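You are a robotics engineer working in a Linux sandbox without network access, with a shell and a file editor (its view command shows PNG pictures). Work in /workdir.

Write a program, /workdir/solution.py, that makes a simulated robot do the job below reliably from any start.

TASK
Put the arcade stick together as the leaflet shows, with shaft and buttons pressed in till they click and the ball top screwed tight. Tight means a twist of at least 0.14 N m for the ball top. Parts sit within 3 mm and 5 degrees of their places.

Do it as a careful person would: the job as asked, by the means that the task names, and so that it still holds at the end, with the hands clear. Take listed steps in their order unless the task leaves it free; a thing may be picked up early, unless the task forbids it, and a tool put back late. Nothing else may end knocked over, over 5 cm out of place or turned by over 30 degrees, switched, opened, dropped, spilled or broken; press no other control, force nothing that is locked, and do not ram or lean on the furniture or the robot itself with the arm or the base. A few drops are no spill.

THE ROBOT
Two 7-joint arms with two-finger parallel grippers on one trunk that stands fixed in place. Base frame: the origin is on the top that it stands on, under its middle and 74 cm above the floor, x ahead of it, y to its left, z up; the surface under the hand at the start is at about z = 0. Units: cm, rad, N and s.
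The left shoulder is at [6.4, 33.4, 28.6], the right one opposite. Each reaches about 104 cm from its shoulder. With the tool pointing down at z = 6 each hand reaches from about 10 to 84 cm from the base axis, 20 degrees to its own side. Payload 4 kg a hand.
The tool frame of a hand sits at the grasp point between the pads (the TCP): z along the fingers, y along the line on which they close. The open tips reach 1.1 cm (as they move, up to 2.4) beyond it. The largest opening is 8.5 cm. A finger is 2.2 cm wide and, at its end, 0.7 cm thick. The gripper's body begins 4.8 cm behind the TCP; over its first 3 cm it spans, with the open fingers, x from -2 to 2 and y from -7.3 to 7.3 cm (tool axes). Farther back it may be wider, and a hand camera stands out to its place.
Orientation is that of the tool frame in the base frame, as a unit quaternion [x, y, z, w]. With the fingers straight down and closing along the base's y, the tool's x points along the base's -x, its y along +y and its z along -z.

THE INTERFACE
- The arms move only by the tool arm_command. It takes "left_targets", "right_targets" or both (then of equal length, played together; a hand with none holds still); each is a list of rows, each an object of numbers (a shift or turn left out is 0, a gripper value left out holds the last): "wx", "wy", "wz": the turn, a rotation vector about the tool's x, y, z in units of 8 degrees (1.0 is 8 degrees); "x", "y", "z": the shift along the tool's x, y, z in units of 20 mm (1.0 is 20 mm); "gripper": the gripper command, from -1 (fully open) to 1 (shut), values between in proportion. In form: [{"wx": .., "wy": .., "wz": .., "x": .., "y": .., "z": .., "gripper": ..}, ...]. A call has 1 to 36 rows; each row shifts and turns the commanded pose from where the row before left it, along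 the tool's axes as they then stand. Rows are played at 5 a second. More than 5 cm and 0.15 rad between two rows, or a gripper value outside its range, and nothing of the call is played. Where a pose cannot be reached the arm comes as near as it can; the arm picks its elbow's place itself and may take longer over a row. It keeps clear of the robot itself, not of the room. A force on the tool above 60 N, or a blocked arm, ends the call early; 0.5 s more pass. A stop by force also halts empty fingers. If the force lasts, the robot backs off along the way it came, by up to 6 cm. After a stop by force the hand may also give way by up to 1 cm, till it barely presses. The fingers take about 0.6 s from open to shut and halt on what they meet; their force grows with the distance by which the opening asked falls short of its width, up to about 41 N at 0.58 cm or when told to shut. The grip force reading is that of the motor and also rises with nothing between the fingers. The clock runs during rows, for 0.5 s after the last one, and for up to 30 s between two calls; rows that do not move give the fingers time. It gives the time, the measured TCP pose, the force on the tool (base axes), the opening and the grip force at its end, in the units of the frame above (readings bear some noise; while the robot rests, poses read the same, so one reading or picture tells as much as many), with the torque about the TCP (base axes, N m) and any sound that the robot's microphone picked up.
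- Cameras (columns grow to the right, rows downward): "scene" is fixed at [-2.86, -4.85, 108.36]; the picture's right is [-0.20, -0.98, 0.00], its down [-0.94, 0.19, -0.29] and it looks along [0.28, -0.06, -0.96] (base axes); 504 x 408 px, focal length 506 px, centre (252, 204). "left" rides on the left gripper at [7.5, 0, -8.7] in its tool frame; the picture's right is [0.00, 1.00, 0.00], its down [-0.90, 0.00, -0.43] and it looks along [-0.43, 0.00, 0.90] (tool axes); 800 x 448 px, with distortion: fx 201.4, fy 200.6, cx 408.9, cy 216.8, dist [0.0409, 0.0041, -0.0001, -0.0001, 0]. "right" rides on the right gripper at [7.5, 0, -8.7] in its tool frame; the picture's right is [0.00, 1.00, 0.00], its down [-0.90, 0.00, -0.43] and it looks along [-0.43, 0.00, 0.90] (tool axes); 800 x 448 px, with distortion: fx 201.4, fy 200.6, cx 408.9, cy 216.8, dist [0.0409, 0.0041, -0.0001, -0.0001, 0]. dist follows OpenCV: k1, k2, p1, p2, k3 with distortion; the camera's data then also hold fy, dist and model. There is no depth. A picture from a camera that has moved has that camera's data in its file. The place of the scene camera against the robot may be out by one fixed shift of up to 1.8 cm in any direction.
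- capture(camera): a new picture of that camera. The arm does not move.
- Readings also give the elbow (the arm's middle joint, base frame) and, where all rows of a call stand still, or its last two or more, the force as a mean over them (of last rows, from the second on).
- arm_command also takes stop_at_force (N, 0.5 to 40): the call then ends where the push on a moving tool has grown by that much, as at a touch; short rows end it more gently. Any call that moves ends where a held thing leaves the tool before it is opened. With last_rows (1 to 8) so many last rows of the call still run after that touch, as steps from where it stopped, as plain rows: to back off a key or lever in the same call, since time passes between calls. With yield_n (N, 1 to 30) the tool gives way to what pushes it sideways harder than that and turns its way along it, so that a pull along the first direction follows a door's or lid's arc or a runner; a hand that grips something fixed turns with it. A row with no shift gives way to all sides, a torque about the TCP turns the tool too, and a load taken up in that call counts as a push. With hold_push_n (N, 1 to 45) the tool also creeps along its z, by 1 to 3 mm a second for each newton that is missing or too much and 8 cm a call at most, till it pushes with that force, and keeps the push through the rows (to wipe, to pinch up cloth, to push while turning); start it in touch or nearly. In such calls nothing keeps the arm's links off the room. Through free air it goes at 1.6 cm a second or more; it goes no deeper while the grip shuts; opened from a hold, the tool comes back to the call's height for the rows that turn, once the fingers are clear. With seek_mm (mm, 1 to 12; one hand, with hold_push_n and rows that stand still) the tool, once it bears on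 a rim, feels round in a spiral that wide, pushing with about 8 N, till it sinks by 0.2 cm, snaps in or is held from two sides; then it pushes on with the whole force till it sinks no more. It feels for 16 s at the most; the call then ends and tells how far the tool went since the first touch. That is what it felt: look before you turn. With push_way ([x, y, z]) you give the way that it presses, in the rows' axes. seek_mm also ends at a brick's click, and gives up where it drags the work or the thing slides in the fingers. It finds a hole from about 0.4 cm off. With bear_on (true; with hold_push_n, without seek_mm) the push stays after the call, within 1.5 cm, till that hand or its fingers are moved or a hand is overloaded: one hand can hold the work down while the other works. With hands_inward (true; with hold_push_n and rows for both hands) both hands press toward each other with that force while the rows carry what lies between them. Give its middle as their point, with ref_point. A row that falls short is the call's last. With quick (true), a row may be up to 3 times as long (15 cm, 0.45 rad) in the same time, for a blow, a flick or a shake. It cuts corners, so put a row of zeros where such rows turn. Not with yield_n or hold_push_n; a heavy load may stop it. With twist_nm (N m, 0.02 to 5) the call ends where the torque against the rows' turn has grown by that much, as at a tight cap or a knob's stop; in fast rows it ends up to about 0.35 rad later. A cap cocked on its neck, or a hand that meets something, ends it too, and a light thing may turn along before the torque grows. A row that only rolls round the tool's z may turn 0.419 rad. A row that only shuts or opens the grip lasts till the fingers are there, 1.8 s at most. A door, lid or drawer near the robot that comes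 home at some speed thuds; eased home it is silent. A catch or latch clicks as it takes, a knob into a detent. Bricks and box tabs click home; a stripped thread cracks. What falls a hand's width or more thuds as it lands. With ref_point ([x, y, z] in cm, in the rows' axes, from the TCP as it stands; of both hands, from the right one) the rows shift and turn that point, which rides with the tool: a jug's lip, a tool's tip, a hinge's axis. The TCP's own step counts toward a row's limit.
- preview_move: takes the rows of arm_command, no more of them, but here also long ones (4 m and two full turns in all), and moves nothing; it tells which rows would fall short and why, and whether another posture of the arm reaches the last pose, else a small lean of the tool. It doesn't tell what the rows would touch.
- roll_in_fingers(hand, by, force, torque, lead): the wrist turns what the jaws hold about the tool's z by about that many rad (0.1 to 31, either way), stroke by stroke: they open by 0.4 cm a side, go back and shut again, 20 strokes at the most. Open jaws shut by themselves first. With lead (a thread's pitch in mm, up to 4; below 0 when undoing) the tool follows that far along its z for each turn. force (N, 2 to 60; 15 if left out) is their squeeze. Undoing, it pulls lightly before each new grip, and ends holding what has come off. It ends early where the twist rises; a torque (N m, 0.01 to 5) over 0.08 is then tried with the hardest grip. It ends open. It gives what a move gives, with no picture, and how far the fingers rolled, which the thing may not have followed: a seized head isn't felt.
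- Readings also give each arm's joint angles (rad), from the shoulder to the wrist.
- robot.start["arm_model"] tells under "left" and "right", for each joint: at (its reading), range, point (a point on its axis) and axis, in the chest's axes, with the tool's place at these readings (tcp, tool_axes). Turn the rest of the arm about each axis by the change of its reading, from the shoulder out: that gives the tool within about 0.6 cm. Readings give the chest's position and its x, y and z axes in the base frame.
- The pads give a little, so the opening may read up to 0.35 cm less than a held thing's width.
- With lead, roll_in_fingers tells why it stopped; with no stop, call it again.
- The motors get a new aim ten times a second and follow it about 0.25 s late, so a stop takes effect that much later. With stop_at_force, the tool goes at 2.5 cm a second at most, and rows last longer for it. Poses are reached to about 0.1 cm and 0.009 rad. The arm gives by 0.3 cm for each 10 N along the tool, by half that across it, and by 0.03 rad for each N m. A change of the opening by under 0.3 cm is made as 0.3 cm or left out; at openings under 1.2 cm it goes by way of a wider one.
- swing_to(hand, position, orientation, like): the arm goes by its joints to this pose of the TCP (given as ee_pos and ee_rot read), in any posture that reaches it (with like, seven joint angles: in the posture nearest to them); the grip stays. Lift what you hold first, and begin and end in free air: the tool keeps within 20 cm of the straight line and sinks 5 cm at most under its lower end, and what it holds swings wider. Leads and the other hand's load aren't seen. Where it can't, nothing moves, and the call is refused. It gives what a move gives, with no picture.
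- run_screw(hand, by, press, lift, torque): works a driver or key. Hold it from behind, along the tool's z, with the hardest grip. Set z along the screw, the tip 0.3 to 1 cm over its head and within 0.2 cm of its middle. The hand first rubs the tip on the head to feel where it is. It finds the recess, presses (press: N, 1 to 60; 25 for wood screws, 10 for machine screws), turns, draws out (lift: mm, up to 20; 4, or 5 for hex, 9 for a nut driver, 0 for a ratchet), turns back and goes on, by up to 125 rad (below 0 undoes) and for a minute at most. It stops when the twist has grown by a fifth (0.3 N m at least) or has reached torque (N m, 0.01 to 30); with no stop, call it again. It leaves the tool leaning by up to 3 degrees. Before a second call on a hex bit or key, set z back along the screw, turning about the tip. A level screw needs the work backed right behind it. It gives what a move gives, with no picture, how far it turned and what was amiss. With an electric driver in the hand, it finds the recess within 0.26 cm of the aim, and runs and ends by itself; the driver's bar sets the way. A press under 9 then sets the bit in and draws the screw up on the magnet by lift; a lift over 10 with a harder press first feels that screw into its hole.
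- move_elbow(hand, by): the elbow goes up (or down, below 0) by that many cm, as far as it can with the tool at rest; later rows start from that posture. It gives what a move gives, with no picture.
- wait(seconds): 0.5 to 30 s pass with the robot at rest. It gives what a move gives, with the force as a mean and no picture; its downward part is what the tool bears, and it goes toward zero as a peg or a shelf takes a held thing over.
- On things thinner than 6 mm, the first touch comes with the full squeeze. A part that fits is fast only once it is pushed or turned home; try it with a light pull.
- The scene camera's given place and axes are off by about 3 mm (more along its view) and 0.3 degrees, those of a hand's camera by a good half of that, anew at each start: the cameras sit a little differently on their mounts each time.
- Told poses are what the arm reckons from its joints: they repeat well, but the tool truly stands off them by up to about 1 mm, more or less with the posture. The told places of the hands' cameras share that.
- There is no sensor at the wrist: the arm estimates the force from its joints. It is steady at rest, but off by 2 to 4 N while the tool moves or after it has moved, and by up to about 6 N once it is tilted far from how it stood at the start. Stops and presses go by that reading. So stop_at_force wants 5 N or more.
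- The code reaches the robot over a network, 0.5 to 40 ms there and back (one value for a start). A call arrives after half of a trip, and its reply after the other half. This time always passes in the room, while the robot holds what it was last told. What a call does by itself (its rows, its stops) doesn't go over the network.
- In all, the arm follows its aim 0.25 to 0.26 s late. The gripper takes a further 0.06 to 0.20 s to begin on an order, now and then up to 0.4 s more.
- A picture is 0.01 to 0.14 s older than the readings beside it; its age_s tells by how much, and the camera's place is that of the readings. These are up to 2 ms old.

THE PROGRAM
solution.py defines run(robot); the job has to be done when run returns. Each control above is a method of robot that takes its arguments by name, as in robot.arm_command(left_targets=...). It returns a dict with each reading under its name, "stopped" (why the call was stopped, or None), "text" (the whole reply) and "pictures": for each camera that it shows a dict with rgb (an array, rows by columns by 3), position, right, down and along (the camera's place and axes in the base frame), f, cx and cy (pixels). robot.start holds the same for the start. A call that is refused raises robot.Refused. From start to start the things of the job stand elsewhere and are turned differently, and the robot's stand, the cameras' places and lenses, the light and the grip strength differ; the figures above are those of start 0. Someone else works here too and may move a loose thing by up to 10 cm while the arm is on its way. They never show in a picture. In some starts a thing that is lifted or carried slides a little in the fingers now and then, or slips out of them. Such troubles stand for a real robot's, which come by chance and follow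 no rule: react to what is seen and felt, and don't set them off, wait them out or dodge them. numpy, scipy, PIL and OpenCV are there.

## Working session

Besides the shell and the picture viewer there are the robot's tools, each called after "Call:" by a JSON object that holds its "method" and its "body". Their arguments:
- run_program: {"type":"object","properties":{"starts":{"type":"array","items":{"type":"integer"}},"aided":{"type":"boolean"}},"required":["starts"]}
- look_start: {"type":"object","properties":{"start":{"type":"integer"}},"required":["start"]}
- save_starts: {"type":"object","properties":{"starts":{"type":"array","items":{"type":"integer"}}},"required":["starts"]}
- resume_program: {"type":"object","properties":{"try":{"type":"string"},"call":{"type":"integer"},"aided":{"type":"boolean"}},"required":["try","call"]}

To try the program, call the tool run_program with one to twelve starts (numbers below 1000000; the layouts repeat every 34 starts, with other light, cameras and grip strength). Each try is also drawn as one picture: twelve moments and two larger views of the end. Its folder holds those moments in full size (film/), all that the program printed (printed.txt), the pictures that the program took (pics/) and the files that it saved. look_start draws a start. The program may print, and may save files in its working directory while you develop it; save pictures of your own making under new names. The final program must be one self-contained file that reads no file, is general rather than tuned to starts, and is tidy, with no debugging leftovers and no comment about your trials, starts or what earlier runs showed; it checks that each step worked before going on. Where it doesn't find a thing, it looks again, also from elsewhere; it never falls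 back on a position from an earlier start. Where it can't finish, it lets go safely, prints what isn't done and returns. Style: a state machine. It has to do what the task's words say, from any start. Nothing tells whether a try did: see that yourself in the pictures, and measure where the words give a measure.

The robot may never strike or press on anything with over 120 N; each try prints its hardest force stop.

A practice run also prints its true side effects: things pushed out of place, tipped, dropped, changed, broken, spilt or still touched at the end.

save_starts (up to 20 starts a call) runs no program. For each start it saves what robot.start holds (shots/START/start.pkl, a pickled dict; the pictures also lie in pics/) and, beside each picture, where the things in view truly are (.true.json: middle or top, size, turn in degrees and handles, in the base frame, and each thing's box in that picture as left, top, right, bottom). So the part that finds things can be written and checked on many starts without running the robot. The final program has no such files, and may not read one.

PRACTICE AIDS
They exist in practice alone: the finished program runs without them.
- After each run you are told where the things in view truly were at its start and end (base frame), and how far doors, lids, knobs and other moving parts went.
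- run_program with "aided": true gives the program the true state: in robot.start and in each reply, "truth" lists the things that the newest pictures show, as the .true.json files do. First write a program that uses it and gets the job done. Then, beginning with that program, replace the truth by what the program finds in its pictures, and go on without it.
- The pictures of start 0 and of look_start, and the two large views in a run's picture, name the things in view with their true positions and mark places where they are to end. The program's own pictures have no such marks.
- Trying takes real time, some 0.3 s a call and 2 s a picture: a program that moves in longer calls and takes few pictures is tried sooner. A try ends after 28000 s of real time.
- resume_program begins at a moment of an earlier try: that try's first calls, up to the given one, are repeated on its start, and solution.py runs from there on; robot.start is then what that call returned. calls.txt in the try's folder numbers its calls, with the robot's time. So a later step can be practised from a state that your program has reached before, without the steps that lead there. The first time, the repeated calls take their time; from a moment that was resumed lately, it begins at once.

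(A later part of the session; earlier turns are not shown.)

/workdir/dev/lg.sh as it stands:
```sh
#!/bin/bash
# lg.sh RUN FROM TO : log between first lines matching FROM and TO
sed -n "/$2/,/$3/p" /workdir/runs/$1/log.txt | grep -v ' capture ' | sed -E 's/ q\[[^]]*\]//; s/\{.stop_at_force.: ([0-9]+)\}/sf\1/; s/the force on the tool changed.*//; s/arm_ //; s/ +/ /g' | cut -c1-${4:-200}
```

```bash
cd /workdir && dev/lg.sh 019_start13 'CHOOSE step 13' 'XXX' 210 | head -42; echo; dev/lg.sh 019_start13 'CHOOSE step 11' 'CHOOSE step 12' 170 | grep -v 'fit_case\|^ aim' | head -60
```

```text
CHOOSE step 13 call 287 t=409
 288 413.4 r n17 p[ 47.24 -41.93 33.96] y-89.8/0.1/-0.4 F[0 0 1] g3.04 
 grip left cost 13.4 p[28.04 38.58 3.14] yp[165. -10.] open 5.7
INSPECT step 13 call 288 t=413
 289 416.9 l n14 p[28.25 38.58 13.08] y164.8/-9.6/0.0 F[-1 -1 1] g5.72 
 identify: red ball top mid[27.74 38.68 1.7 ] ax[ 0. -0. 1.] s0.77~ ball top err[-0.16 -0.02 0.1 ] tilt 138 (0.03s)
 grip left cost 24.7 p[27.79 39.43 2.96] yp[-93. -30.] open 5.7
AIM step 13 call 290 t=417
 291 421.7 l n20 p[27.79 39.38 6.94] y-93.6/-30.1/-0.1 F[0 0 1] g5.72 
 identify: red ball top mid[27.77 38.69 1.7 ] ax[-0. 0. 1.] s0.60~ ball top err[-0.13 -0.01 0.1 ] tilt 138 (0.29s)
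 grip left cost 23.7 p[27.83 39.44 2.96] yp[-94. -30.] open 5.7
GRASP step 13 call 292 t=422
 293 423.1 l n2 p[27.89 39.4 7.01] y-94.4/-30.0/0.0 F[-1 -1 1] g5.72 
 294 425.6 l n10 p[27.87 39.33 3.04] y-94.3/-30.0/-0.0 F[-1 0 1] g5.72 sf8 
 295 427.4 l n1 p[27.9 39.37 3.06] y-94.3/-30.0/-0.0 F[0 0 0] g3.35 
CARRY step 13 call 295 t=427
SET_DOWN step 13 call 295 t=427
 296 431.5 l n17 p[45.56 45.93 4.79] y-120.0/15.0/0.4 F[ 1 -1 0] g3.35 
 297 433.4 l n7 p[45.56 45.97 3.3 ] y-120.0/15.0/0.3 F[ 0 -1 -1] g3.35 sf6 
 298 434.4 l n1 p[45.56 45.97 3.3 ] y-120.0/15.0/0.3 F[ 0 -1 -1] g4.39 
 299 435.5 l n3 p[45.6 45.9 6.8] y-119.9/15.0/0.5 F[ 0 -2 -1] g4.39 
CHOOSE step 13 call 299 t=436
 grip left cost 15.2 p[46.31 47.25 2.98] yp[-120. -40.] open 5.7
INSPECT step 13 call 299 t=436
 300 438.9 l n14 p[46.56 47.05 14.22] y-120.1/-35.1/0.6 F[-6 -7 25] g5.72 
 identify: red ball top mid[45.36 46.79 1.7 ] ax[ 0. -0. 1.] s0.67~ ball top err[-0.14 -0.11 -0. ] tilt 106 (0.04s)
 grip left cost 14.2 p[45.85 47.64 2.81] yp[-120. -40.] open 5.7
AIM step 13 call 301 t=439
 302 440.8 l n6 p[46.39 47.25 13.89] y-121.5/-31.9/0.4 F[-1 1 1] g5.72 stops so far: 1, the hardest at 87 N | stopped in row 6 (left hand): the force on the tool passed its limit at 87 N (the readings are from 
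 grip left cost 14.2 p[45.85 47.64 2.81] yp[-120. -40.] open 5.7
RECOVER step 13 call 302 t=441
 303 441.9 l n3 p[46.43 47.37 16.98] y-121.3/-34.2/0.6 F[0 1 1] g5.72 stops so far: 1, the hardest at 87 N
CHOOSE step 13 call 303 t=442
 grip left cost 14.2 p[45.85 47.64 2.81] yp[-120. -40.] open 5.7
INSPECT step 13 call 303 t=442
 304 443.6 l n5 p[46.14 47.62 14.09] y-120.1/-34.6/0.4 F[-5 -8 26] g5.72 stops so far: 1, the hardest at 87 N
 identify: red ball top mid[45.37 46.94 1.7 ] ax[-0. 0. 1.] s0.63~ ball top err[-0.13 0.04 -0. ] tilt 106 (0.04s)
 grip left cost 14.2 p[45.86 47.79 2.81] yp[-120. -40.] open 5.7
AIM step 13 call 305 t=444
 306 445.4 l n6 p[46.16 47.69 14.06] y-120.4/-32.7/0.1 F[-1 -1 3] g5.72 stops so far: 2, the hardest at 87 N | stopped in row 6 (left hand): the force on the tool passed its limit at 85 N (the readings are from
 grip left cost 14.2 p[45.86 47.79 2.81] yp[-120. -40.] open 5.7
RECOVER step 13 call 306 t=445

CHOOSE step 11 call 232 t=314
 grip left cost 1.0 p[36.86 31.07 5.53] yp[75. 0.] open 3.6
INSPECT step 11 call 232 t=314
 233 316.5 l n10 p[36.66 31.15 15.56] y75.4/-0.1/-0.4 F[0 0 0] g3.64 
 identify: black sleeve mid[37.69 31.19 2.9 ] ax[-0. 0. 1.] s0.43~ shaft sleeve err[-8.51 27.69 1. ] tilt 0 (0.47s)
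 grip left cost 0.6 p[37.69 31.19 5.53] yp[75. 0.] open 3.6
AIM step 11 call 234 t=316
 235 318.7 l n5 p[37.69 31.33 8.58] y75.2/-0.2/-0.1 F[ 0 -1 0] g3.64 
 identify: black sleeve mid[37.52 30.79 2.9 ] ax[ 0. -0. 1.] s0.40~ shaft sleeve err[-8.68 27.29 1. ] tilt 0 (0.45s)
 grip left cost 0.6 p[37.52 30.79 5.53] yp[75. 0.] open 3.6
GRASP step 11 call 236 t=319
 237 320.2 l n2 p[37.58 30.72 8.66] y75.2/-0.4/-0.3 F[1 0 0] g3.64 
 238 322.4 l n8 p[37.59 30.7 5.56] y75.3/-0.2/-0.3 F[1 0 1] g3.64 sf8 
 239 323.5 l n1 p[37.58 30.7 5.56] y75.3/-0.2/-0.3 F[1 0 0] g0.00 
 240 324.6 l n1 p[37.59 30.7 5.56] y75.3/-0.2/-0.3 F[1 0 1] g3.60 
RECOVER step 11 call 240 t=325
 241 326.4 l n6 p[37.52 30.73 16.08] y75.2/-0.4/-0.3 F[ 0 0 -1] g3.60 
CHOOSE step 11 call 241 t=326
 grip left cost 2.5 p[46.08 3.56 4.53] yp[180. 0.] open 3.6
INSPECT step 11 call 241 t=326
 242 330.4 l n16 p[46.31 3.48 14.51] y-179.5/0.3/-0.2 F[0 0 1] g3.60 
 identify: black sleeve mid[46.06 3.52 1.9 ] ax[0. 0. 1.] s0.57~ shaft sleeve err[-0.14 0.02 -0. ] tilt 0 (0.05s)
 grip left cost 1.1 p[46.06 3.52 4.53] yp[180. 0.] open 3.6
AIM step 11 call 243 t=330
 244 332.0 l n4 p[46.08 3.49 7.54] y-179.4/0.2/-0.2 F[0 0 0] g3.60 
 identify: black sleeve mid[46.04 3.56 1.9 ] ax[0. 0. 1.] s0.58~ shaft sleeve err[-0.16 0.06 -0. ] tilt 0 (0.49s)
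 grip left cost 1.1 p[46.04 3.56 4.53] yp[180. 0.] open 3.6
GRASP step 11 call 245 t=332
 246 333.4 l n1 p[46.1 3.62 7.56] y179.7/0.0/0.2 F[-2 -1 0] g3.60 
 247 335.5 l n8 p[46.07 3.55 4.42] y179.7/0.0/0.2 F[-1 0 0] g3.60 sf8 
 248 336.6 l n1 p[46.08 3.55 4.44] y179.7/0.0/0.2 F[-1 0 0] g1.36 
CARRY step 11 call 248 t=337
 249 339.2 l n10 p[32.39 5.66 16.57] y164.7/0.1/0.1 F[ 0 -1 0] g1.36 
ALIGN step 11 call 249 t=339
 find_load: foot [-0.04 -0. 4.44]->[-0.7 0.01 5.81] slant 0.0->15.4 s0.68 ~ shaft sleeve err[-0.29 0.09 -1.41] tilt 0 (0.06s)
CARRY step 11 call 250 t=339
 251 341.7 l n9 p[31.44 5.52 17.89] y-165.3/15.5/0.1 F[ 1 -1 -2] g1.36 
ALIGN step 11 call 251 t=342
 find_load: foot [-0.7 0.01 5.81]->[ 0.15 -0.05 6.76] slant 15.4->22.3 s0.88 ~ shaft sleeve err[ 1.34 0.41 -2.2 ] tilt 15 (0.06s)
CARRY step 11 call 252 t=342
SET_DOWN step 11 call 252 t=342
 253 345.8 l n17 p[42.02 44.93 7.54] y-105.3/22.2/-0.0 F[-1 0 0] g1.36 
 254 347.6 l n6 p[42.02 44.92 6.25] y-105.3/22.1/-0.0 F[-2 0 1] g1.36 sf6 
 255 348.5 l n1 p[42.02 44.91 6.24] y-105.3/22.1/-0.0 F[-2 0 1] g2.37 
 256 349.6 l n3 p[42.07 44.89 8.8 ] y-105.3/22.1/-0.0 F[ 0 0 -1] g2.37 
CHOOSE step 11 call 256 t=350
 grip left cost 1.0 p[42.69 47.53 4.57] yp[-90. 0.] open 3.6
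INSPECT step 11 call 256 t=350
 257 352.2 l n9 p[42.72 47.59 14.64] y-90.3/0.0/0.0 F[ 1 -2 -1] g3.64 
 258 354.2 move l n0 p[42.74 47.6 14.68] y-90.3/0.2/-0.0 F[ 0 0 -1] g3.64 {'by': 15} left hand out of reach, approached as far as the arm can: row 1
 identify: black sleeve mid[42.41 46.5 1.9 ] ax[-0. 0. 1.] s0.69~ shaft sleeve err[-0.09 0. -0. ] tilt 0 (0.05s)
 grip left cost 0.4 p[42.41 46.5 4.53] yp[-90. 0.] open 3.6
AIM step 11 call 259 t=354
 260 356.0 l n5 p[42.39 46.49 7.62] y-90.3/0.2/-0.0 F[1 0 0] g3.64 
 identify: black sleeve mid[42.41 46.51 1.9 ] ax[-0. 0. 1.] s0.68~ shaft sleeve err[-0.09 0.01 -0. ] tilt 0 (0.07s)
 grip left cost 0.3 p[42.41 46.51 4.53] yp[-90. 0.] open 3.6
GRASP step 11 call 261 t=356
 262 357.0 l n1 p[42.43 46.47 7.7 ] y-90.3/0.2/-0.0 F[1 0 0] g3.64 
 263 359.1 l n8 p[42.45 46.49 4.56] y-90.3/0.2/-0.0 F[ 0 -1 1] g3.64 sf8 
 264 360.2 l n1 p[42.45 46.49 4.56] y-90.3/0.2/-0.0 F[ 0 -1 1] g1.27 
```

```bash
cd /workdir; ls; wc -l src/*.py dev/*.py
```

```text
build.py
dev
lay.png
m.png
m0.png
m1.png
m2.png
pics
runs
shots
solution.py
src
start0
truth.py
   101 src/10_head.py
   140 src/20_job.py
    95 src/30_view.py
   176 src/40_fixed.py
   265 src/50_parts.py
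   201 src/60_scene.py
   160 src/70_plan.py
   143 src/80_arm.py
   425 src/90_machine.py
    62 dev/calib.py
    16 dev/cam.py
    19 dev/crop.py
    26 dev/exp1.py
    34 dev/kin.py
    45 dev/lib0.py
    61 dev/lib1.py
   108 dev/mock.py
    14 dev/mont.py
    55 dev/off.py
  1706 dev/prog.py
    40 dev/rectcase.py
    25 dev/rectleaf.py
    13 dev/side.py
    10 dev/t1.py
    23 dev/t10.py
    10 dev/t11.py
     9 dev/t12.py
    16 dev/t13.py
     4 dev/t14.py
    15 dev/t2.py
    31 dev/t3.py
    19 dev/t4.py
    18 dev/t5.py
    32 dev/t6.py
     7 dev/t7.py
    10 dev/t8.py
    45 dev/t9.py
     3 dev/truthlib.py
    82 dev/wrap.py
  4264 total
```

```bash
cd /workdir; cat src/10_head.py src/20_job.py
```

```text
"""Puts the arcade stick together as its leaflet shows.

The file runs from what is known to what is done: the job and its parts, the
hand cameras, finding things in pictures, planning grips and paths, driving an
arm, and last the state machine. Units are cm, rad and N, in the base frame.
"""
from collections import Counter, namedtuple
from dataclasses import dataclass, replace
from enum import Enum, auto
from itertools import cycle

import cv2
import numpy as np
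from scipy.optimize import least_squares
from scipy.spatial.transform import Rotation

# ------------------------------------------------------------------ geometry

UP = np.array([0.0, 0.0, 1.0])
Pose = namedtuple("Pose", "p R")


def unit(v):
    return v / np.maximum(np.linalg.norm(v, axis=-1, keepdims=True), 1e-9)


def wrap(angle):
    return (angle + np.pi) % (2 * np.pi) - np.pi


def angle_between(a, b):
    return np.arccos(np.clip(np.sum(a * b, -1), -1, 1))


def turn(vector):
    return Rotation.from_rotvec(vector).as_matrix()


def turn_between(a, b):
    return Rotation.from_matrix(a.R.T @ b.R).magnitude()


def axes_about(z, toward=(0.3, 0.5, 0.8)):
    """Right-handed axes with this z, and x as near to a direction as can be."""
    y = unit(np.cross(z, np.asarray(toward) + 1e-6))
    return np.c_[np.cross(y, z), y, z]


def tool_axes(yaw, pitch=0.0):
    """Fingers down and closing level; a positive pitch raises the camera."""
    c, s, cp, sp = np.broadcast_arrays(np.cos(yaw), np.sin(yaw), np.cos(pitch), np.sin(pitch))
    return np.stack([-c * cp, -s, -c * sp, -s * cp, c, -s * sp, sp, 0 * c, -cp], -1).reshape(*c.shape, 3, 3)


def yaw_pitch(R):
    return np.arctan2(-R[..., 0, 1], R[..., 1, 1]), np.arctan2(R[..., 2, 0], -R[..., 2, 2])


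def raised(pose, height):
    return Pose(pose.p + height * UP, pose.R)


def carried(points, pose):
    """Where points of the tool frame are at a pose, or at each of a row of poses."""
    return points @ np.swapaxes(pose.R, -1, -2) + pose.p[..., None, :]


def grid(*axes):
    """All combinations of the given coordinates, one point to a row."""
    return np.stack(np.meshgrid(*axes, indexing="ij"), -1).reshape(-1, len(axes)).astype(float)


def span(low, high, step):
    return np.linspace(low, high, int(np.ceil(abs(high - low) / step - 1e-9)) + 1)


def block(xs, ys, zs, step=1.5):
    """Points that fill a box."""
    return grid(span(*xs, step), span(*ys, step), span(*zs, step))


def circle(radius, count):
    a = np.arange(count) * 2 * np.pi / count
    return radius * np.c_[np.cos(a), np.sin(a), np.zeros(count)]


class Frame(namedtuple("Frame", "x y yaw")):
    """Where a flat-standing thing is: its own x runs right, its y to the back."""

    @property
    def R(self):
        c, s = np.cos(self.yaw), np.sin(self.yaw)
        return np.array([[c, -s, 0], [s, c, 0], [0, 0, 1]])

    def world(self, points):
        return np.asarray(points, float) @ self.R.T + (self.x, self.y, 0)

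    def local(self, points):
        return (np.asarray(points, float) - (self.x, self.y, 0)) @ self.R


# ----------------------------------------------------- the job and its parts


@dataclass(frozen=True, eq=False, repr=False)
class Shape:
    """A round part, measured from the middle of its foot along its axis."""
    name: str
    profile: tuple      # outline from foot to top, as (radius, height)
    grip: float         # height at which the pads take it
    width: float        # its width there
    bite: float         # how far the tips reach past that height
    slant: float        # most degrees between fingers and axis while it is put in
    bore: float = 0.0   # radius of the hole right through it
    floor: float = -99  # the tips have to stay above this height of the part

    @property
    def height(self):
        return self.profile[-1][1]

    @property
    def radius(self):
        return max(r for r, _ in self.profile)


LARGE = Shape("large button", ((1.41, 0), (1.48, .14), (1.48, 2.02), (1.7, 2.02), (1.54, 2.31),
                               (1.12, 2.31), (1.12, 2.7), (0.98, 2.8)),
              grip=2.2, width=3.4, bite=0.6, slant=16)
SMALL = Shape("small button", ((1.11, 0), (1.18, .14), (1.18, 2.02), (1.4, 2.02), (1.24, 2.31),
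                               (0.88, 2.31), (0.88, 2.7), (0.74, 2.8)),
              grip=2.2, width=2.8, bite=0.6, slant=16)
SHAFT = Shape("shaft", ((.33, 0), (.45, .2), (.45, 6.2), (.3, 6.2), (.3, 6.9)),
              grip=5.3, width=0.9, bite=1.1, slant=36)
SLEEVE = Shape("sleeve", ((.68, 0), (.68, 3.8)),
               grip=3.0, width=1.4, bite=0.9, slant=16, bore=0.5)
COLLAR = Shape("dust collar", ((1.88, 0), (1.88, .15), (1.1, .3), (1.1, 1.1)),
               grip=0.9, width=2.1, bite=0.45, slant=16, bore=0.8, floor=0.3)
BALL = Shape("ball top", tuple((1.75 * np.sin(a), 1.65 - 1.75 * np.cos(a)) for a in np.linspace(0.34, np.pi, 12)),
             grip=1.65, width=3.5, bite=0.8, slant=1)
BALL_RIM = 1.69     # its gloss hides the last bit of its radius
SHAPES_OF_COLOUR = {"red": (LARGE, BALL), "yellow": (LARGE,), "green": (LARGE,), "blue": (LARGE,),
                    "white": (SMALL, SHAFT), "black": (SMALL, SLEEVE, COLLAR, SHAFT), None: (SHAFT,)}

PANEL = 5.8                 # height of the case's panel
LEVER = (-9.2, -1.2)        # the shaft's socket on the panel

# The leaflet's steps in their order: what goes where, and how high its foot ends.
Step = namedtuple("Step", "shape colour place foot")
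STEPS = (
    Step(SMALL, "white", (6.8, 6.8), 3.8), Step(SMALL, "black", (10.8, 6.8), 3.8),
    Step(LARGE, "red", (-1.2, -0.8), 3.8), Step(LARGE, "yellow", (2.9, 0.6), 3.8),
    Step(LARGE, "green", (7.0, 0.6), 3.8), Step(LARGE, "blue", (11.1, -0.1), 3.8),
    Step(LARGE, "green", (-1.2, -5.0), 3.8), Step(LARGE, "blue", (2.9, -3.6), 3.8),
    Step(LARGE, "red", (7.0, -3.6), 3.8), Step(LARGE, "yellow", (11.1, -4.3), 3.8),
    Step(SHAFT, None, LEVER, 3.65), Step(SLEEVE, "black", LEVER, PANEL),
    Step(COLLAR, "black", LEVER, PANEL), Step(BALL, "red", LEVER, 9.7))
HOLES = {step: 1.5 if step.shape is LARGE else 1.2 for step in STEPS if step.place != LEVER}

# The leaflet leans back on its stand. Its drawings, as (darkness, corners on the sheet).
LEAFLET_LEAN = np.radians(30)
LEAFLET_TOP = 26.5
LEAFLET_INK = (
    (1.0, ((4.9, 1.6), (15.1, 1.6), (15.1, 8.4), (4.9, 8.4))),
    (1.0, ((-15.4, 4.2), (-7.2, 1.7), (-5, 6.7), (-13.3, 9.2))),
    (1.0, ((-19.4, 21.3), (-12.6, 19.3), (-11, 23.3), (-17.7, 25.2))),
    (0.5, ((0.8, 21.3), (7.4, 19.3), (9.1, 23.3), (2.5, 25.2))),
    (0.5, ((10.8, 21.3), (17.4, 19.3), (19.1, 23.3), (12.5, 25.2))),
    (0.4, ((-10, 19), (-3, 19), (-2.2, 22), (-10, 24.2))),
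    (0.4, ((-17.5, 10), (-10, 10), (-10, 14), (-15.5, 15.4))),
    (0.4, ((-8.4, 10), (0, 10), (0, 14.5), (-5.6, 16))),
    (0.4, ((1.3, 10), (10, 10), (10, 15), (4.4, 16.6))),
    (0.4, ((12, 10), (20, 10), (20, 13.5), (14.3, 15))))

# The wooden board that holds the shaft, with its holder and pegs as (x, y, radius, top).
BOARD = (8.4, 5.45, 1.0)
HOLDER = (-5.6, 2.75, 0.95, 2.6)
PEGS = ((0.0, 2.75, 0.4, 2.1), (5.6, 2.0, 0.3, 1.7))


@dataclass(eq=False)
class Part:
    """A loose part. Until it has been seen from close by, its shape is a guess."""
    shape: Shape
    colour: str
    foot: np.ndarray
    axis: np.ndarray
    score: float = 0.0
    sure: bool = False

    @property
    def middle(self):
        return self.foot + self.axis * self.shape.height / 2

    @property
    def pivot(self):
        return self.foot + self.axis * self.shape.grip

    def turned_to(self, axis):
        return replace(self, foot=self.pivot - axis * self.shape.grip, axis=axis)

    def rings(self):
        """Circles of points round the part, from its foot to its top."""
        return [self.foot + circle(r, 12) @ axes_about(self.axis).T + z * self.axis for r, z in self.shape.profile]

    def in_tool(self, pose):
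        return replace(self, foot=(self.foot - pose.p) @ pose.R, axis=self.axis @ pose.R)

    def in_base(self, pose):
        return replace(self, foot=pose.p + pose.R @ self.foot, axis=pose.R @ self.axis)


def tip_reach(gap):
    """How far the fingertips reach past the TCP at an opening."""
    return 1.1 + 5.7 * (np.sqrt(1 - (gap / 11.4 - 0.105) ** 2) - 0.766)


def finger_blocks(gap):
    """The pads, and the links behind them, as convex sets of points in the tool frame."""
    tip, half = tip_reach(gap), gap / 2
    pad = np.r_[block((-1.1, 1.1), (half, half + 0.8), (tip - 1, tip), 1.1),
                block((-1.1, 1.1), (half, half + 1.2), (tip - 3.8, tip - 2.4), 1.3)]
    link = np.r_[block((-1.4, 1.4), (half, half + 3), (tip - 5.3, tip - 4.3)),
                 block((-2, 2), (1.2, max(6.4, half + 3.1)), (-7.8, -5.4))]
    return [pad, pad * (1, -1, 1)], [link, link * (1, -1, 1)]


PALM = np.r_[block((-2, 2), (-3, 3), (-7, -5.4)), block((-3.8, 3.8), (-3.8, 3.8), (-10.5, -7), 1.9)]
HAND_BODY = np.r_[PALM, block((-5.6, 6.5), (-2, 2), (-12.2, -8.3), 2),
                  block((6.5, 10), (-1.5, 1.5), (-12, -8), 1.8),
                  block((3.5, 8.3), (-4.5, 4.5), (-17, -14), 2.3),
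                  np.concatenate([circle(4.2, 12) + z * UP for z in span(-31, -9, 2.5)])]

# The robot's own fixtures on the table.
ARM_BASES = ((6.0, 33.0), (6.0, -33.0))
ARM_BASE_RADIUS = 4.8
MAST_FOOT = np.r_[circle(5.3, 16), circle(5.3, 16) + 4.6 * UP]
MAST_BRACKET = block((-12, 6), (-3.1, 3.1), (0, 11.2), 3)
MAST_AXIS = (0.65, -0.15)   # its x at z = 0, and how it leans
MAST_POLE = block((-9, 1.2), (-2.1, 2.1), (11, 45), 2)
```

```bash
cd /workdir; cat src/90_machine.py
```

```text
# --------------------------------------------------------- the state machine

SURVEY_HEIGHT = 34.0
# Rounds of poses to look from, as (x, y, yaw in degrees) of the left and of the right hand.
SURVEYS = (
    (((47, 42, 90), (47, -42, -90)), ((34, 12, 90), (30, -44, -90)),
     ((16, 17, 60), (16, -20, -60)), ((30, 44, 90), (34, -14, -90))),
    (((50, 46, 140), (46, -52, -150)), ((46, 6, 100), (24, -50, -150)),
     ((22, 12, 130), (22, -16, -130)), ((24, 46, 150), (46, -16, -100))))


class State(Enum):
    """Each state is carried out by the method of its name, which gives the next one."""
    START = auto()
    SURVEY = auto()
    CHOOSE = auto()
    INSPECT = auto()
    AIM = auto()
    GRASP = auto()
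    SET_DOWN = auto()
    CARRY = auto()
    ALIGN = auto()
    INSERT = auto()
    PRESS = auto()
    SCREW = auto()
    RECOVER = auto()
    FINISH = auto()
    GIVE_UP = auto()
    DONE = auto()


class Assembly:
    """Takes the leaflet's steps one by one."""

    def __init__(self, robot):
        self.link = Link(robot)
        self.arms = {hand: Arm(self.link, hand) for hand in SHOULDERS}
        self.scene = Scene()
        self.arm = self.arms["left"]    # the arm at work; the other one rests
        self.part = None                # the part that is being fetched
        self.views = []                 # pictures of it
        self.grip = None
        self.aim_at = None              # the pose that takes the held part into its place
        self.surveys = cycle(SURVEYS)
        self.visits = Counter()         # of each state, within the present step

    def run(self):
        state = State.START
        while state is not State.DONE:
            state = self.enter(state)

    def enter(self, state):
        self.visits[state] += 1
        try:
            if self.visits[state] > (6 if state is State.SURVEY else 14):
                raise Stuck(f"too many tries to {state.name.lower()}")
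            return getattr(self, state.name.lower())()
        except (Dropped, Blocked):
            return State.RECOVER
        except (Stuck, self.link.robot.Refused) as reason:
            print(f"Stopping: {reason}")
            return State.DONE if state is State.GIVE_UP else State.GIVE_UP

    # ---- helpers

    @property
    def step(self):
        return STEPS[len(self.scene.fitted)]

    def heights(self, hand=None, without=()):
        """The obstacles for a hand, with the other one at rest."""
        idle = "right" if (hand or self.arm.hand) == "left" else "left"
        return Heights(self.scene, self.arms[idle].home, without)

    def go_home(self, arm):
        if np.linalg.norm(arm.pose.p - arm.home.p) > 1:
            arm.travel(arm.home, self.heights(arm.hand))

    def work_with(self, hand):
        """Rest the other arm, and see to it that this one's camera is calibrated."""
        self.arm = self.arms[hand]
        for arm in self.arms.values():
            if arm is not self.arm:
                self.go_home(arm)
        if not self.arm.calibrated:
            self.calibrate()

    def calibrate(self):
        """Learn how the camera sits on the hand, from pictures of the panel at three turns of the wrist."""
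        arm, scene, heights, views = self.arm, self.scene, self.heights(), []
        middle = scene.case.world((3, 0, 0))
        bearing = np.arctan2(*(middle - SHOULDERS[arm.hand])[1::-1])
        for twist, z in ((-2.0, 21), (-0.9, 14), (0.3, 18)):
            arm.travel(Pose(middle + z * UP, tool_axes(bearing + np.pi + twist * arm.side)), heights, 8.5)
            views.append(arm.look())
        case, _, met = fit_case(views, scene.case, scene.fitted, (10, 6, 3))
        if met < 0.3:
            case = find_case(views, scene.fitted) or case
        case, mount, met = fit_case(views, case, scene.fitted, (4, 2.5, 1.5), arm.mount)
        if met > 0.6:
            scene.case, arm.mount, arm.calibrated = case, mount, True

    def entry(self, step):
        """Where the foot of a step's part is when it has been put in."""
        seat = self.scene.seat(step)
        seat[2] = {SHAFT: 4.4, SLEEVE: PANEL + 0.1, COLLAR: PANEL + 0.1, BALL: 10.1}.get(step.shape, PANEL - 0.6)
        return seat

    def mouth(self, step):
        """The height at which the foot of a step's part meets what it goes into or onto."""
        return PANEL if step.shape in (LARGE, SMALL, SHAFT) else 10.55

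    def heights_at_entry(self, hand):
        """The obstacles for putting a part in. The lever stands between the fingers, so it is none."""
        return self.heights(hand, [self.part] + [step for step in STEPS if step.place == self.step.place])

    def plan_entry(self, hand, load, heights, now=None):
        """The pose that puts a held part in, or None if it sits too much askew for that."""
        pitch = slant(load.axis)
        if abs(pitch) > np.radians(load.shape.slant + (0 if now is None else 6)):
            return None
        found = placing(hand, load, [self.entry(self.step)], pitch, heights, now)
        return found if np.isfinite(found.cost) else None

    def plan_grip(self, part, hands):
        """The best grip from which a part can be put in; failing that, one from which it can be set down anew."""
        best = []
        for hand in hands:
            heights, at_entry = self.heights(hand, [self.part]), self.heights_at_entry(hand)
            now, entries, options = self.arms[hand].pose, {}, []
            for grip in sorted(grips(hand, part, heights), key=lambda grip: grip.cost)[:150]:
                load = part.in_tool(grip.pose)
                key = tuple(np.round(np.r_[load.foot, load.axis], 2))
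                if key not in entries:
                    entries[key] = self.plan_entry(hand, load, at_entry)
                askew = abs(slant(load.axis))
                after = entries[key].cost if entries[key] else 9 + 2 * askew + 8 * (askew > PITCHES[-2])
                cost = grip.cost + after + effort(hand, now, grip.pose) + 0.8 * (hand != self.arm.hand)
                options.append(grip._replace(cost=cost))
            for grip in sorted(options, key=lambda grip: grip.cost)[:6]:
                if route(hand, now, raised(grip.pose, LOOK_HEIGHT), np.concatenate(hand_points(grip.opening)), heights):
                    best.append(grip)
                    break
        return min(best, key=lambda grip: grip.cost, default=None)

    def note_new_parts(self, view):
        """Add the parts that a picture shows where none was known."""
        clear = view.clear & ~view.mask(self.scene.blinds(), 2)
        known = self.scene.parts
        known += [part for part in parts_in_view(view, clear, self.arm.ground, self.scene, known) if part.score > 0.4]

    def look_at_part(self):
        """Take another picture of the part. Tells whether it is still there, and is the one that is wanted."""
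        scene, guess, wanted = self.scene, self.part, self.step.shape
        self.views = self.views[-1:] + [self.arm.look()]
        first = len(self.views) == 1
        scene.parts.remove(guess)
        levels = [BOARD[2]] if guess.colour is None else scene.levels(guess.middle)
        part = identify(self.views, guess.middle, guess.colour, levels, 1.5 if first else 0.6)
        found = bool(part.score > 0.4)
        alike = first and {part.shape, wanted} == {LARGE, BALL}    # as they are from high above
        part = replace(part, shape=wanted, axis=UP) if alike else replace(part, sure=found)
        if found and part.shape is wanted is BALL:
            part = part.turned_to(self.ball_axis(part))
        self.part = part
        scene.parts += [part] * found
        if first or not found:
            self.note_new_parts(self.views[-1])
        return found and part.shape is wanted

    def ball_axis(self, ball):
        """How the ball is turned. If that isn't known, it is taken to lie on its side, and so gets turned over."""
        hole = find_hole(self.views, ball)
        if hole is not None:
            self.scene.ball_axis = -hole
        if self.scene.ball_axis is not None:
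            return self.scene.ball_axis
        return turn(0.8 * self.visits[State.SET_DOWN] * UP) @ unit((ball.foot - SHOULDERS[self.arm.hand]) * (1, 1, 0))

    def let_go(self):
        """Open, and go straight up till the tips are over the part."""
        part, self.arm.load = self.arm.load.in_base(self.arm.pose), None
        self.arm.set_gap(release_gap(part.shape))
        rise = self.arm.pose.p[2] - self.arm.aim.p[2] + part.shape.height - part.shape.grip + part.shape.bite + 0.8
        self.arm.move(raised(self.arm.aim, rise))
        return part

    def step_done(self):
        self.scene.fitted.append(self.step)
        self.visits.clear()
        return State.CHOOSE if len(self.scene.fitted) < len(STEPS) else State.FINISH

    # ---- states

    def start(self):
        for arm in self.arms.values():
            arm.move(raised(arm.aim, max(SURVEY_HEIGHT - arm.aim.p[2], 0)), 4.0)
            arm.swing_home()
        return State.SURVEY

    def survey(self):
        """Look over the whole table with both hands."""
        arms, views = list(self.arms.values()), ([], [])
        for arm in arms:
            self.go_home(arm)
        for places in next(self.surveys):
            rows = {}
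            for arm, (x, y, yaw) in zip(arms, places):
                goal = Pose(np.array([x, y, SURVEY_HEIGHT]), tool_axes(np.radians(yaw)))
                rows[arm.hand] = arm.rows([sweep(arm.hand, arm.aim, goal)], 4.5)
                rows[arm.hand][0]["gripper"] = -1.0
            self.link.play(rows)
            for arm, some in zip(arms, views):
                arm.reckon()
                some.append(arm.look())
        self.link.play({arm.hand: arm.rows([sweep(arm.hand, arm.aim, arm.home)], 4.5) for arm in arms})
        for arm in arms:
            arm.reckon()
            if arm.swivelled(0.5):
                arm.swing_home()
        grounds = self.scene.survey(views)
        if grounds is None:
            return State.SURVEY
        for arm, ground in zip(arms, grounds):
            arm.ground = ground
        return State.CHOOSE

    def choose(self):
        """Pick out a part that may be the one for this step, and a hand that can take it."""
        step = self.step
        parts = [part for part in self.scene.parts
                 if part.shape is step.shape is SHAFT
                 or part.colour == step.colour and (part.shape is step.shape or not part.sure)]
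        for part in sorted(parts, key=lambda part: (part.shape is not step.shape, part.score < 0.5)):
            part.shape, self.part, self.views = step.shape, part, []
            self.grip = self.plan_grip(part, SHOULDERS)
            if self.grip is None and not part.sure:
                self.grip = self.plan_grip(replace(part, foot=part.foot + 3 * UP), SHOULDERS)
            if self.grip is not None:
                self.work_with(self.grip.hand)
                return State.INSPECT
        return State.SURVEY

    def inspect(self):
        """Look at the part from above."""
        self.arm.travel(raised(self.grip.pose, LOOK_HEIGHT), self.heights(), self.grip.opening)
        if not self.look_at_part():
            return State.CHOOSE
        self.grip = self.plan_grip(self.part, [self.arm.hand])
        return State.CHOOSE if self.grip is None else State.AIM

    def aim(self):
        """Come down till the tips are just over the part, and look again."""
        shape, before = self.part.shape, self.part
        over = max(ring[:, 2].max() for ring in before.rings()) + 1.5
        lowest = carried(hand_points(self.grip.opening)[0], self.grip.pose)[:, 2].min()
        self.arm.travel(raised(self.grip.pose, max(over, 4.5) - lowest), self.heights(), self.grip.opening)
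        if not self.look_at_part():
            return State.CHOOSE
        last, self.grip = self.grip, self.plan_grip(self.part, [self.arm.hand])
        if self.grip is None:
            return State.CHOOSE
        turned = turn_between(last.pose, self.grip.pose)
        return State.GRASP if turned < 0.2 and np.linalg.norm(last.pose.p - self.grip.pose.p) < 1.5 else State.AIM

    def grasp(self):
        arm, goal, shape = self.arm, self.grip.pose, self.part.shape
        arm.move(raised(goal, arm.aim.p[2] - goal.p[2]), gap=self.grip.opening)
        if not arm.lower(goal.p[2], 8):
            raise Blocked
        arm.set_gap(0)
        if abs(arm.gap - shape.width) > 0.35:
            arm.set_gap(self.grip.opening)
            raise Blocked
        load = self.part.in_tool(arm.pose)
        arm.load = replace(load, foot=load.foot * (1, 0, 1), axis=unit(load.axis * (1, 0, 1)))
        self.scene.parts.remove(self.part)
        if shape is SHAFT:
            arm.lower(goal.p[2] + 2.2, 15)
        return State.CARRY

    def set_down(self):
        """Stand the part on a free place, as upright as the hand can, to take it anew."""
        arm, heights = self.arm, self.heights()
        spots = self.scene.free_spots(heights)
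        spots = spots[np.argsort(np.abs(np.linalg.norm(spots[:, :2] - SHOULDERS[arm.hand][:2], axis=1) - 38)
                                 + 0.3 * np.linalg.norm(spots - arm.pose.p, axis=1))[:25]]
        wanted = slant(arm.load.axis)
        for pitch in sorted(np.r_[PITCHES, np.clip(wanted, PITCHES[0], PITCHES[-1])], key=lambda p: abs(wrap(p - wanted))):
            lift = sag(arm.load.shape, tool_axes(0, pitch) @ arm.load.axis)
            found = placing(arm.hand, arm.load, spots + lift * UP, pitch, heights, arm.pose)
            if np.isfinite(found.cost):
                break
        else:
            raise Stuck("there is no place to set the part down")
        arm.travel(raised(found.pose, 1.5), heights)
        arm.lower(found.pose.p[2] - 0.05, 6, 0.3)
        part = replace(self.let_go(), sure=False, score=1.0)
        if part.shape is BALL and self.scene.ball_axis is not None:
            self.scene.ball_axis = UP if part.axis[2] > 0.98 else part.axis
        self.scene.parts.insert(0, part)
        return State.CHOOSE

    def carry(self):
        """Bring the part to just over its place."""
        heights = self.heights()
        found = self.plan_entry(self.arm.hand, self.arm.load, self.heights_at_entry(self.arm.hand), self.arm.pose)
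        if found is None or self.step.shape is BALL and self.scene.ball_axis is not UP:
            return State.SET_DOWN
        self.aim_at = found.pose
        over = max(self.mouth(self.step), heights.loose) + 1.6
        self.arm.travel(raised(found.pose, over - self.entry(self.step)[2]), heights)
        return State.ALIGN

    def align(self):
        """See how the part sits in the fingers and where the case is, and line the two up."""
        arm, scene = self.arm, self.scene
        view = arm.look()
        arm.load = find_load(view, arm.load)
        held = [np.concatenate(arm.load.in_base(view.tool).rings())]
        case, _, met = fit_case([view], scene.case, scene.fitted, (5, 3, 2, 1.5), blinds=held)
        if met < 0.4:
            arm.move(raised(arm.aim, 12))
            scene.case = find_case([arm.look()], scene.fitted) or scene.case
            return State.CARRY
        scene.case = case
        upright = angle_between(view.tool.R @ arm.load.axis, UP) < 0.03
        R = view.tool.R if upright else tool_axes(yaw_pitch(self.aim_at.R)[0], slant(arm.load.axis))
        last, self.aim_at = self.aim_at, Pose(self.entry(self.step) - R @ arm.load.foot, R)
        if np.linalg.norm(self.aim_at.p - last.p) > 0.8 or angle_between(R[:, 2], last.R[:, 2]) > 0.06:
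            return State.CARRY
        return State.INSERT

    def insert(self):
        arm, step = self.arm, self.step
        depth, self.link.clicks = self.aim_at.p[2], 0
        R = arm.aim.R if turn_between(arm.aim, self.aim_at) < 0.012 else self.aim_at.R
        above = Pose(self.aim_at.p + (self.mouth(step) + 0.4 - self.entry(step)[2]) * UP, R)
        arm.move(above, 0.8)
        arm.settle(above, 0.12 if step.place != LEVER else 0.07)
        if not arm.lower(depth, 7, 0.25) and arm.pose.p[2] > depth + 0.35:
            if step.shape in (LARGE, SMALL, BALL):
                arm.move(raised(above, 1.5))
                return State.ALIGN
            arm.push(10, seek_mm=3)
            if arm.pose.p[2] > depth + 0.35 and not arm.lower(depth, 10, 0.25):
                arm.move(raised(above, 1.5))
                return State.ALIGN
        if step.shape is BALL:
            return State.SCREW
        if step.shape in (SLEEVE, COLLAR):
            self.let_go()
            return self.step_done()
        return State.PRESS

    def press(self):
        """Push the part home till it clicks: the shaft in the grip, a button with the shut fingertips."""
        arm, step = self.arm, self.step
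        if step.shape is SHAFT:
            arm.push(25)
        self.let_go()
        if not self.link.clicks:
            R = arm.aim.R
            top = self.scene.seat(step) + step.shape.height * UP
            edge = np.array([-1.1 * np.clip(R[2, 0] * 20, -1, 1), 0, tip_reach(0)])
            touch = Pose(top - R @ edge, R)
            arm.move(raised(touch, 1.6), gap=0)
            arm.lower(touch.p[2] + 0.2, 8)
            for force in (25, 35, 45):
                arm.push(force)
                if self.link.clicks:
                    break
            arm.move(raised(touch, 1.5))
        if not self.link.clicks:
            raise Stuck(f"the {step.shape.name} does not click home")
        return self.step_done()

    def screw(self):
        """Turn the ball top on till it stays tight under a second try."""
        arm, tight = self.arm, 0
        arm.load = None
        for _ in range(8):
            reply = self.link.call("roll_in_fingers", hand=arm.hand, by=20, force=20, torque=0.35, lead=1.0)
            tight = tight + 1 if "torque" in str(reply["stopped"]) else 0
            if tight == 2:
                arm.reckon()
                arm.set_gap(5.5)
                arm.move(raised(arm.aim, 5))
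                return self.step_done()
        raise Stuck("the ball top does not get tight")

    def recover(self):
        """After a slip or an unforeseen touch, go straight up and take the step up again."""
        arm = self.arm
        if arm.load is not None and arm.gap < 0.45 * arm.load.shape.width:
            if arm.load.shape is BALL:
                self.scene.ball_axis = None
            arm.load = None
            self.link.call("wait", seconds=1.5)
            arm.move(raised(arm.aim, 6))
            return State.SURVEY
        arm.move(raised(arm.aim, max(16 - arm.aim.p[2], 3)))
        return State.CHOOSE if arm.load is None else State.CARRY

    def finish(self):
        for arm in self.arms.values():
            self.go_home(arm)
        print("The arcade stick is put together.")
        return State.DONE

    def give_up(self):
        """Set down what is held, take the hands away and say what is left to do."""
        print("Not done:", ", ".join(f"{step.colour or 'metal'} {step.shape.name}" for step in STEPS[len(self.scene.fitted):]))
        try:
            if self.arm.load is not None:
                self.set_down()
            for arm in self.arms.values():
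                self.go_home(arm)
        except (Dropped, Blocked):
            pass
        return State.DONE


def run(robot):
    Assembly(robot).run()
```

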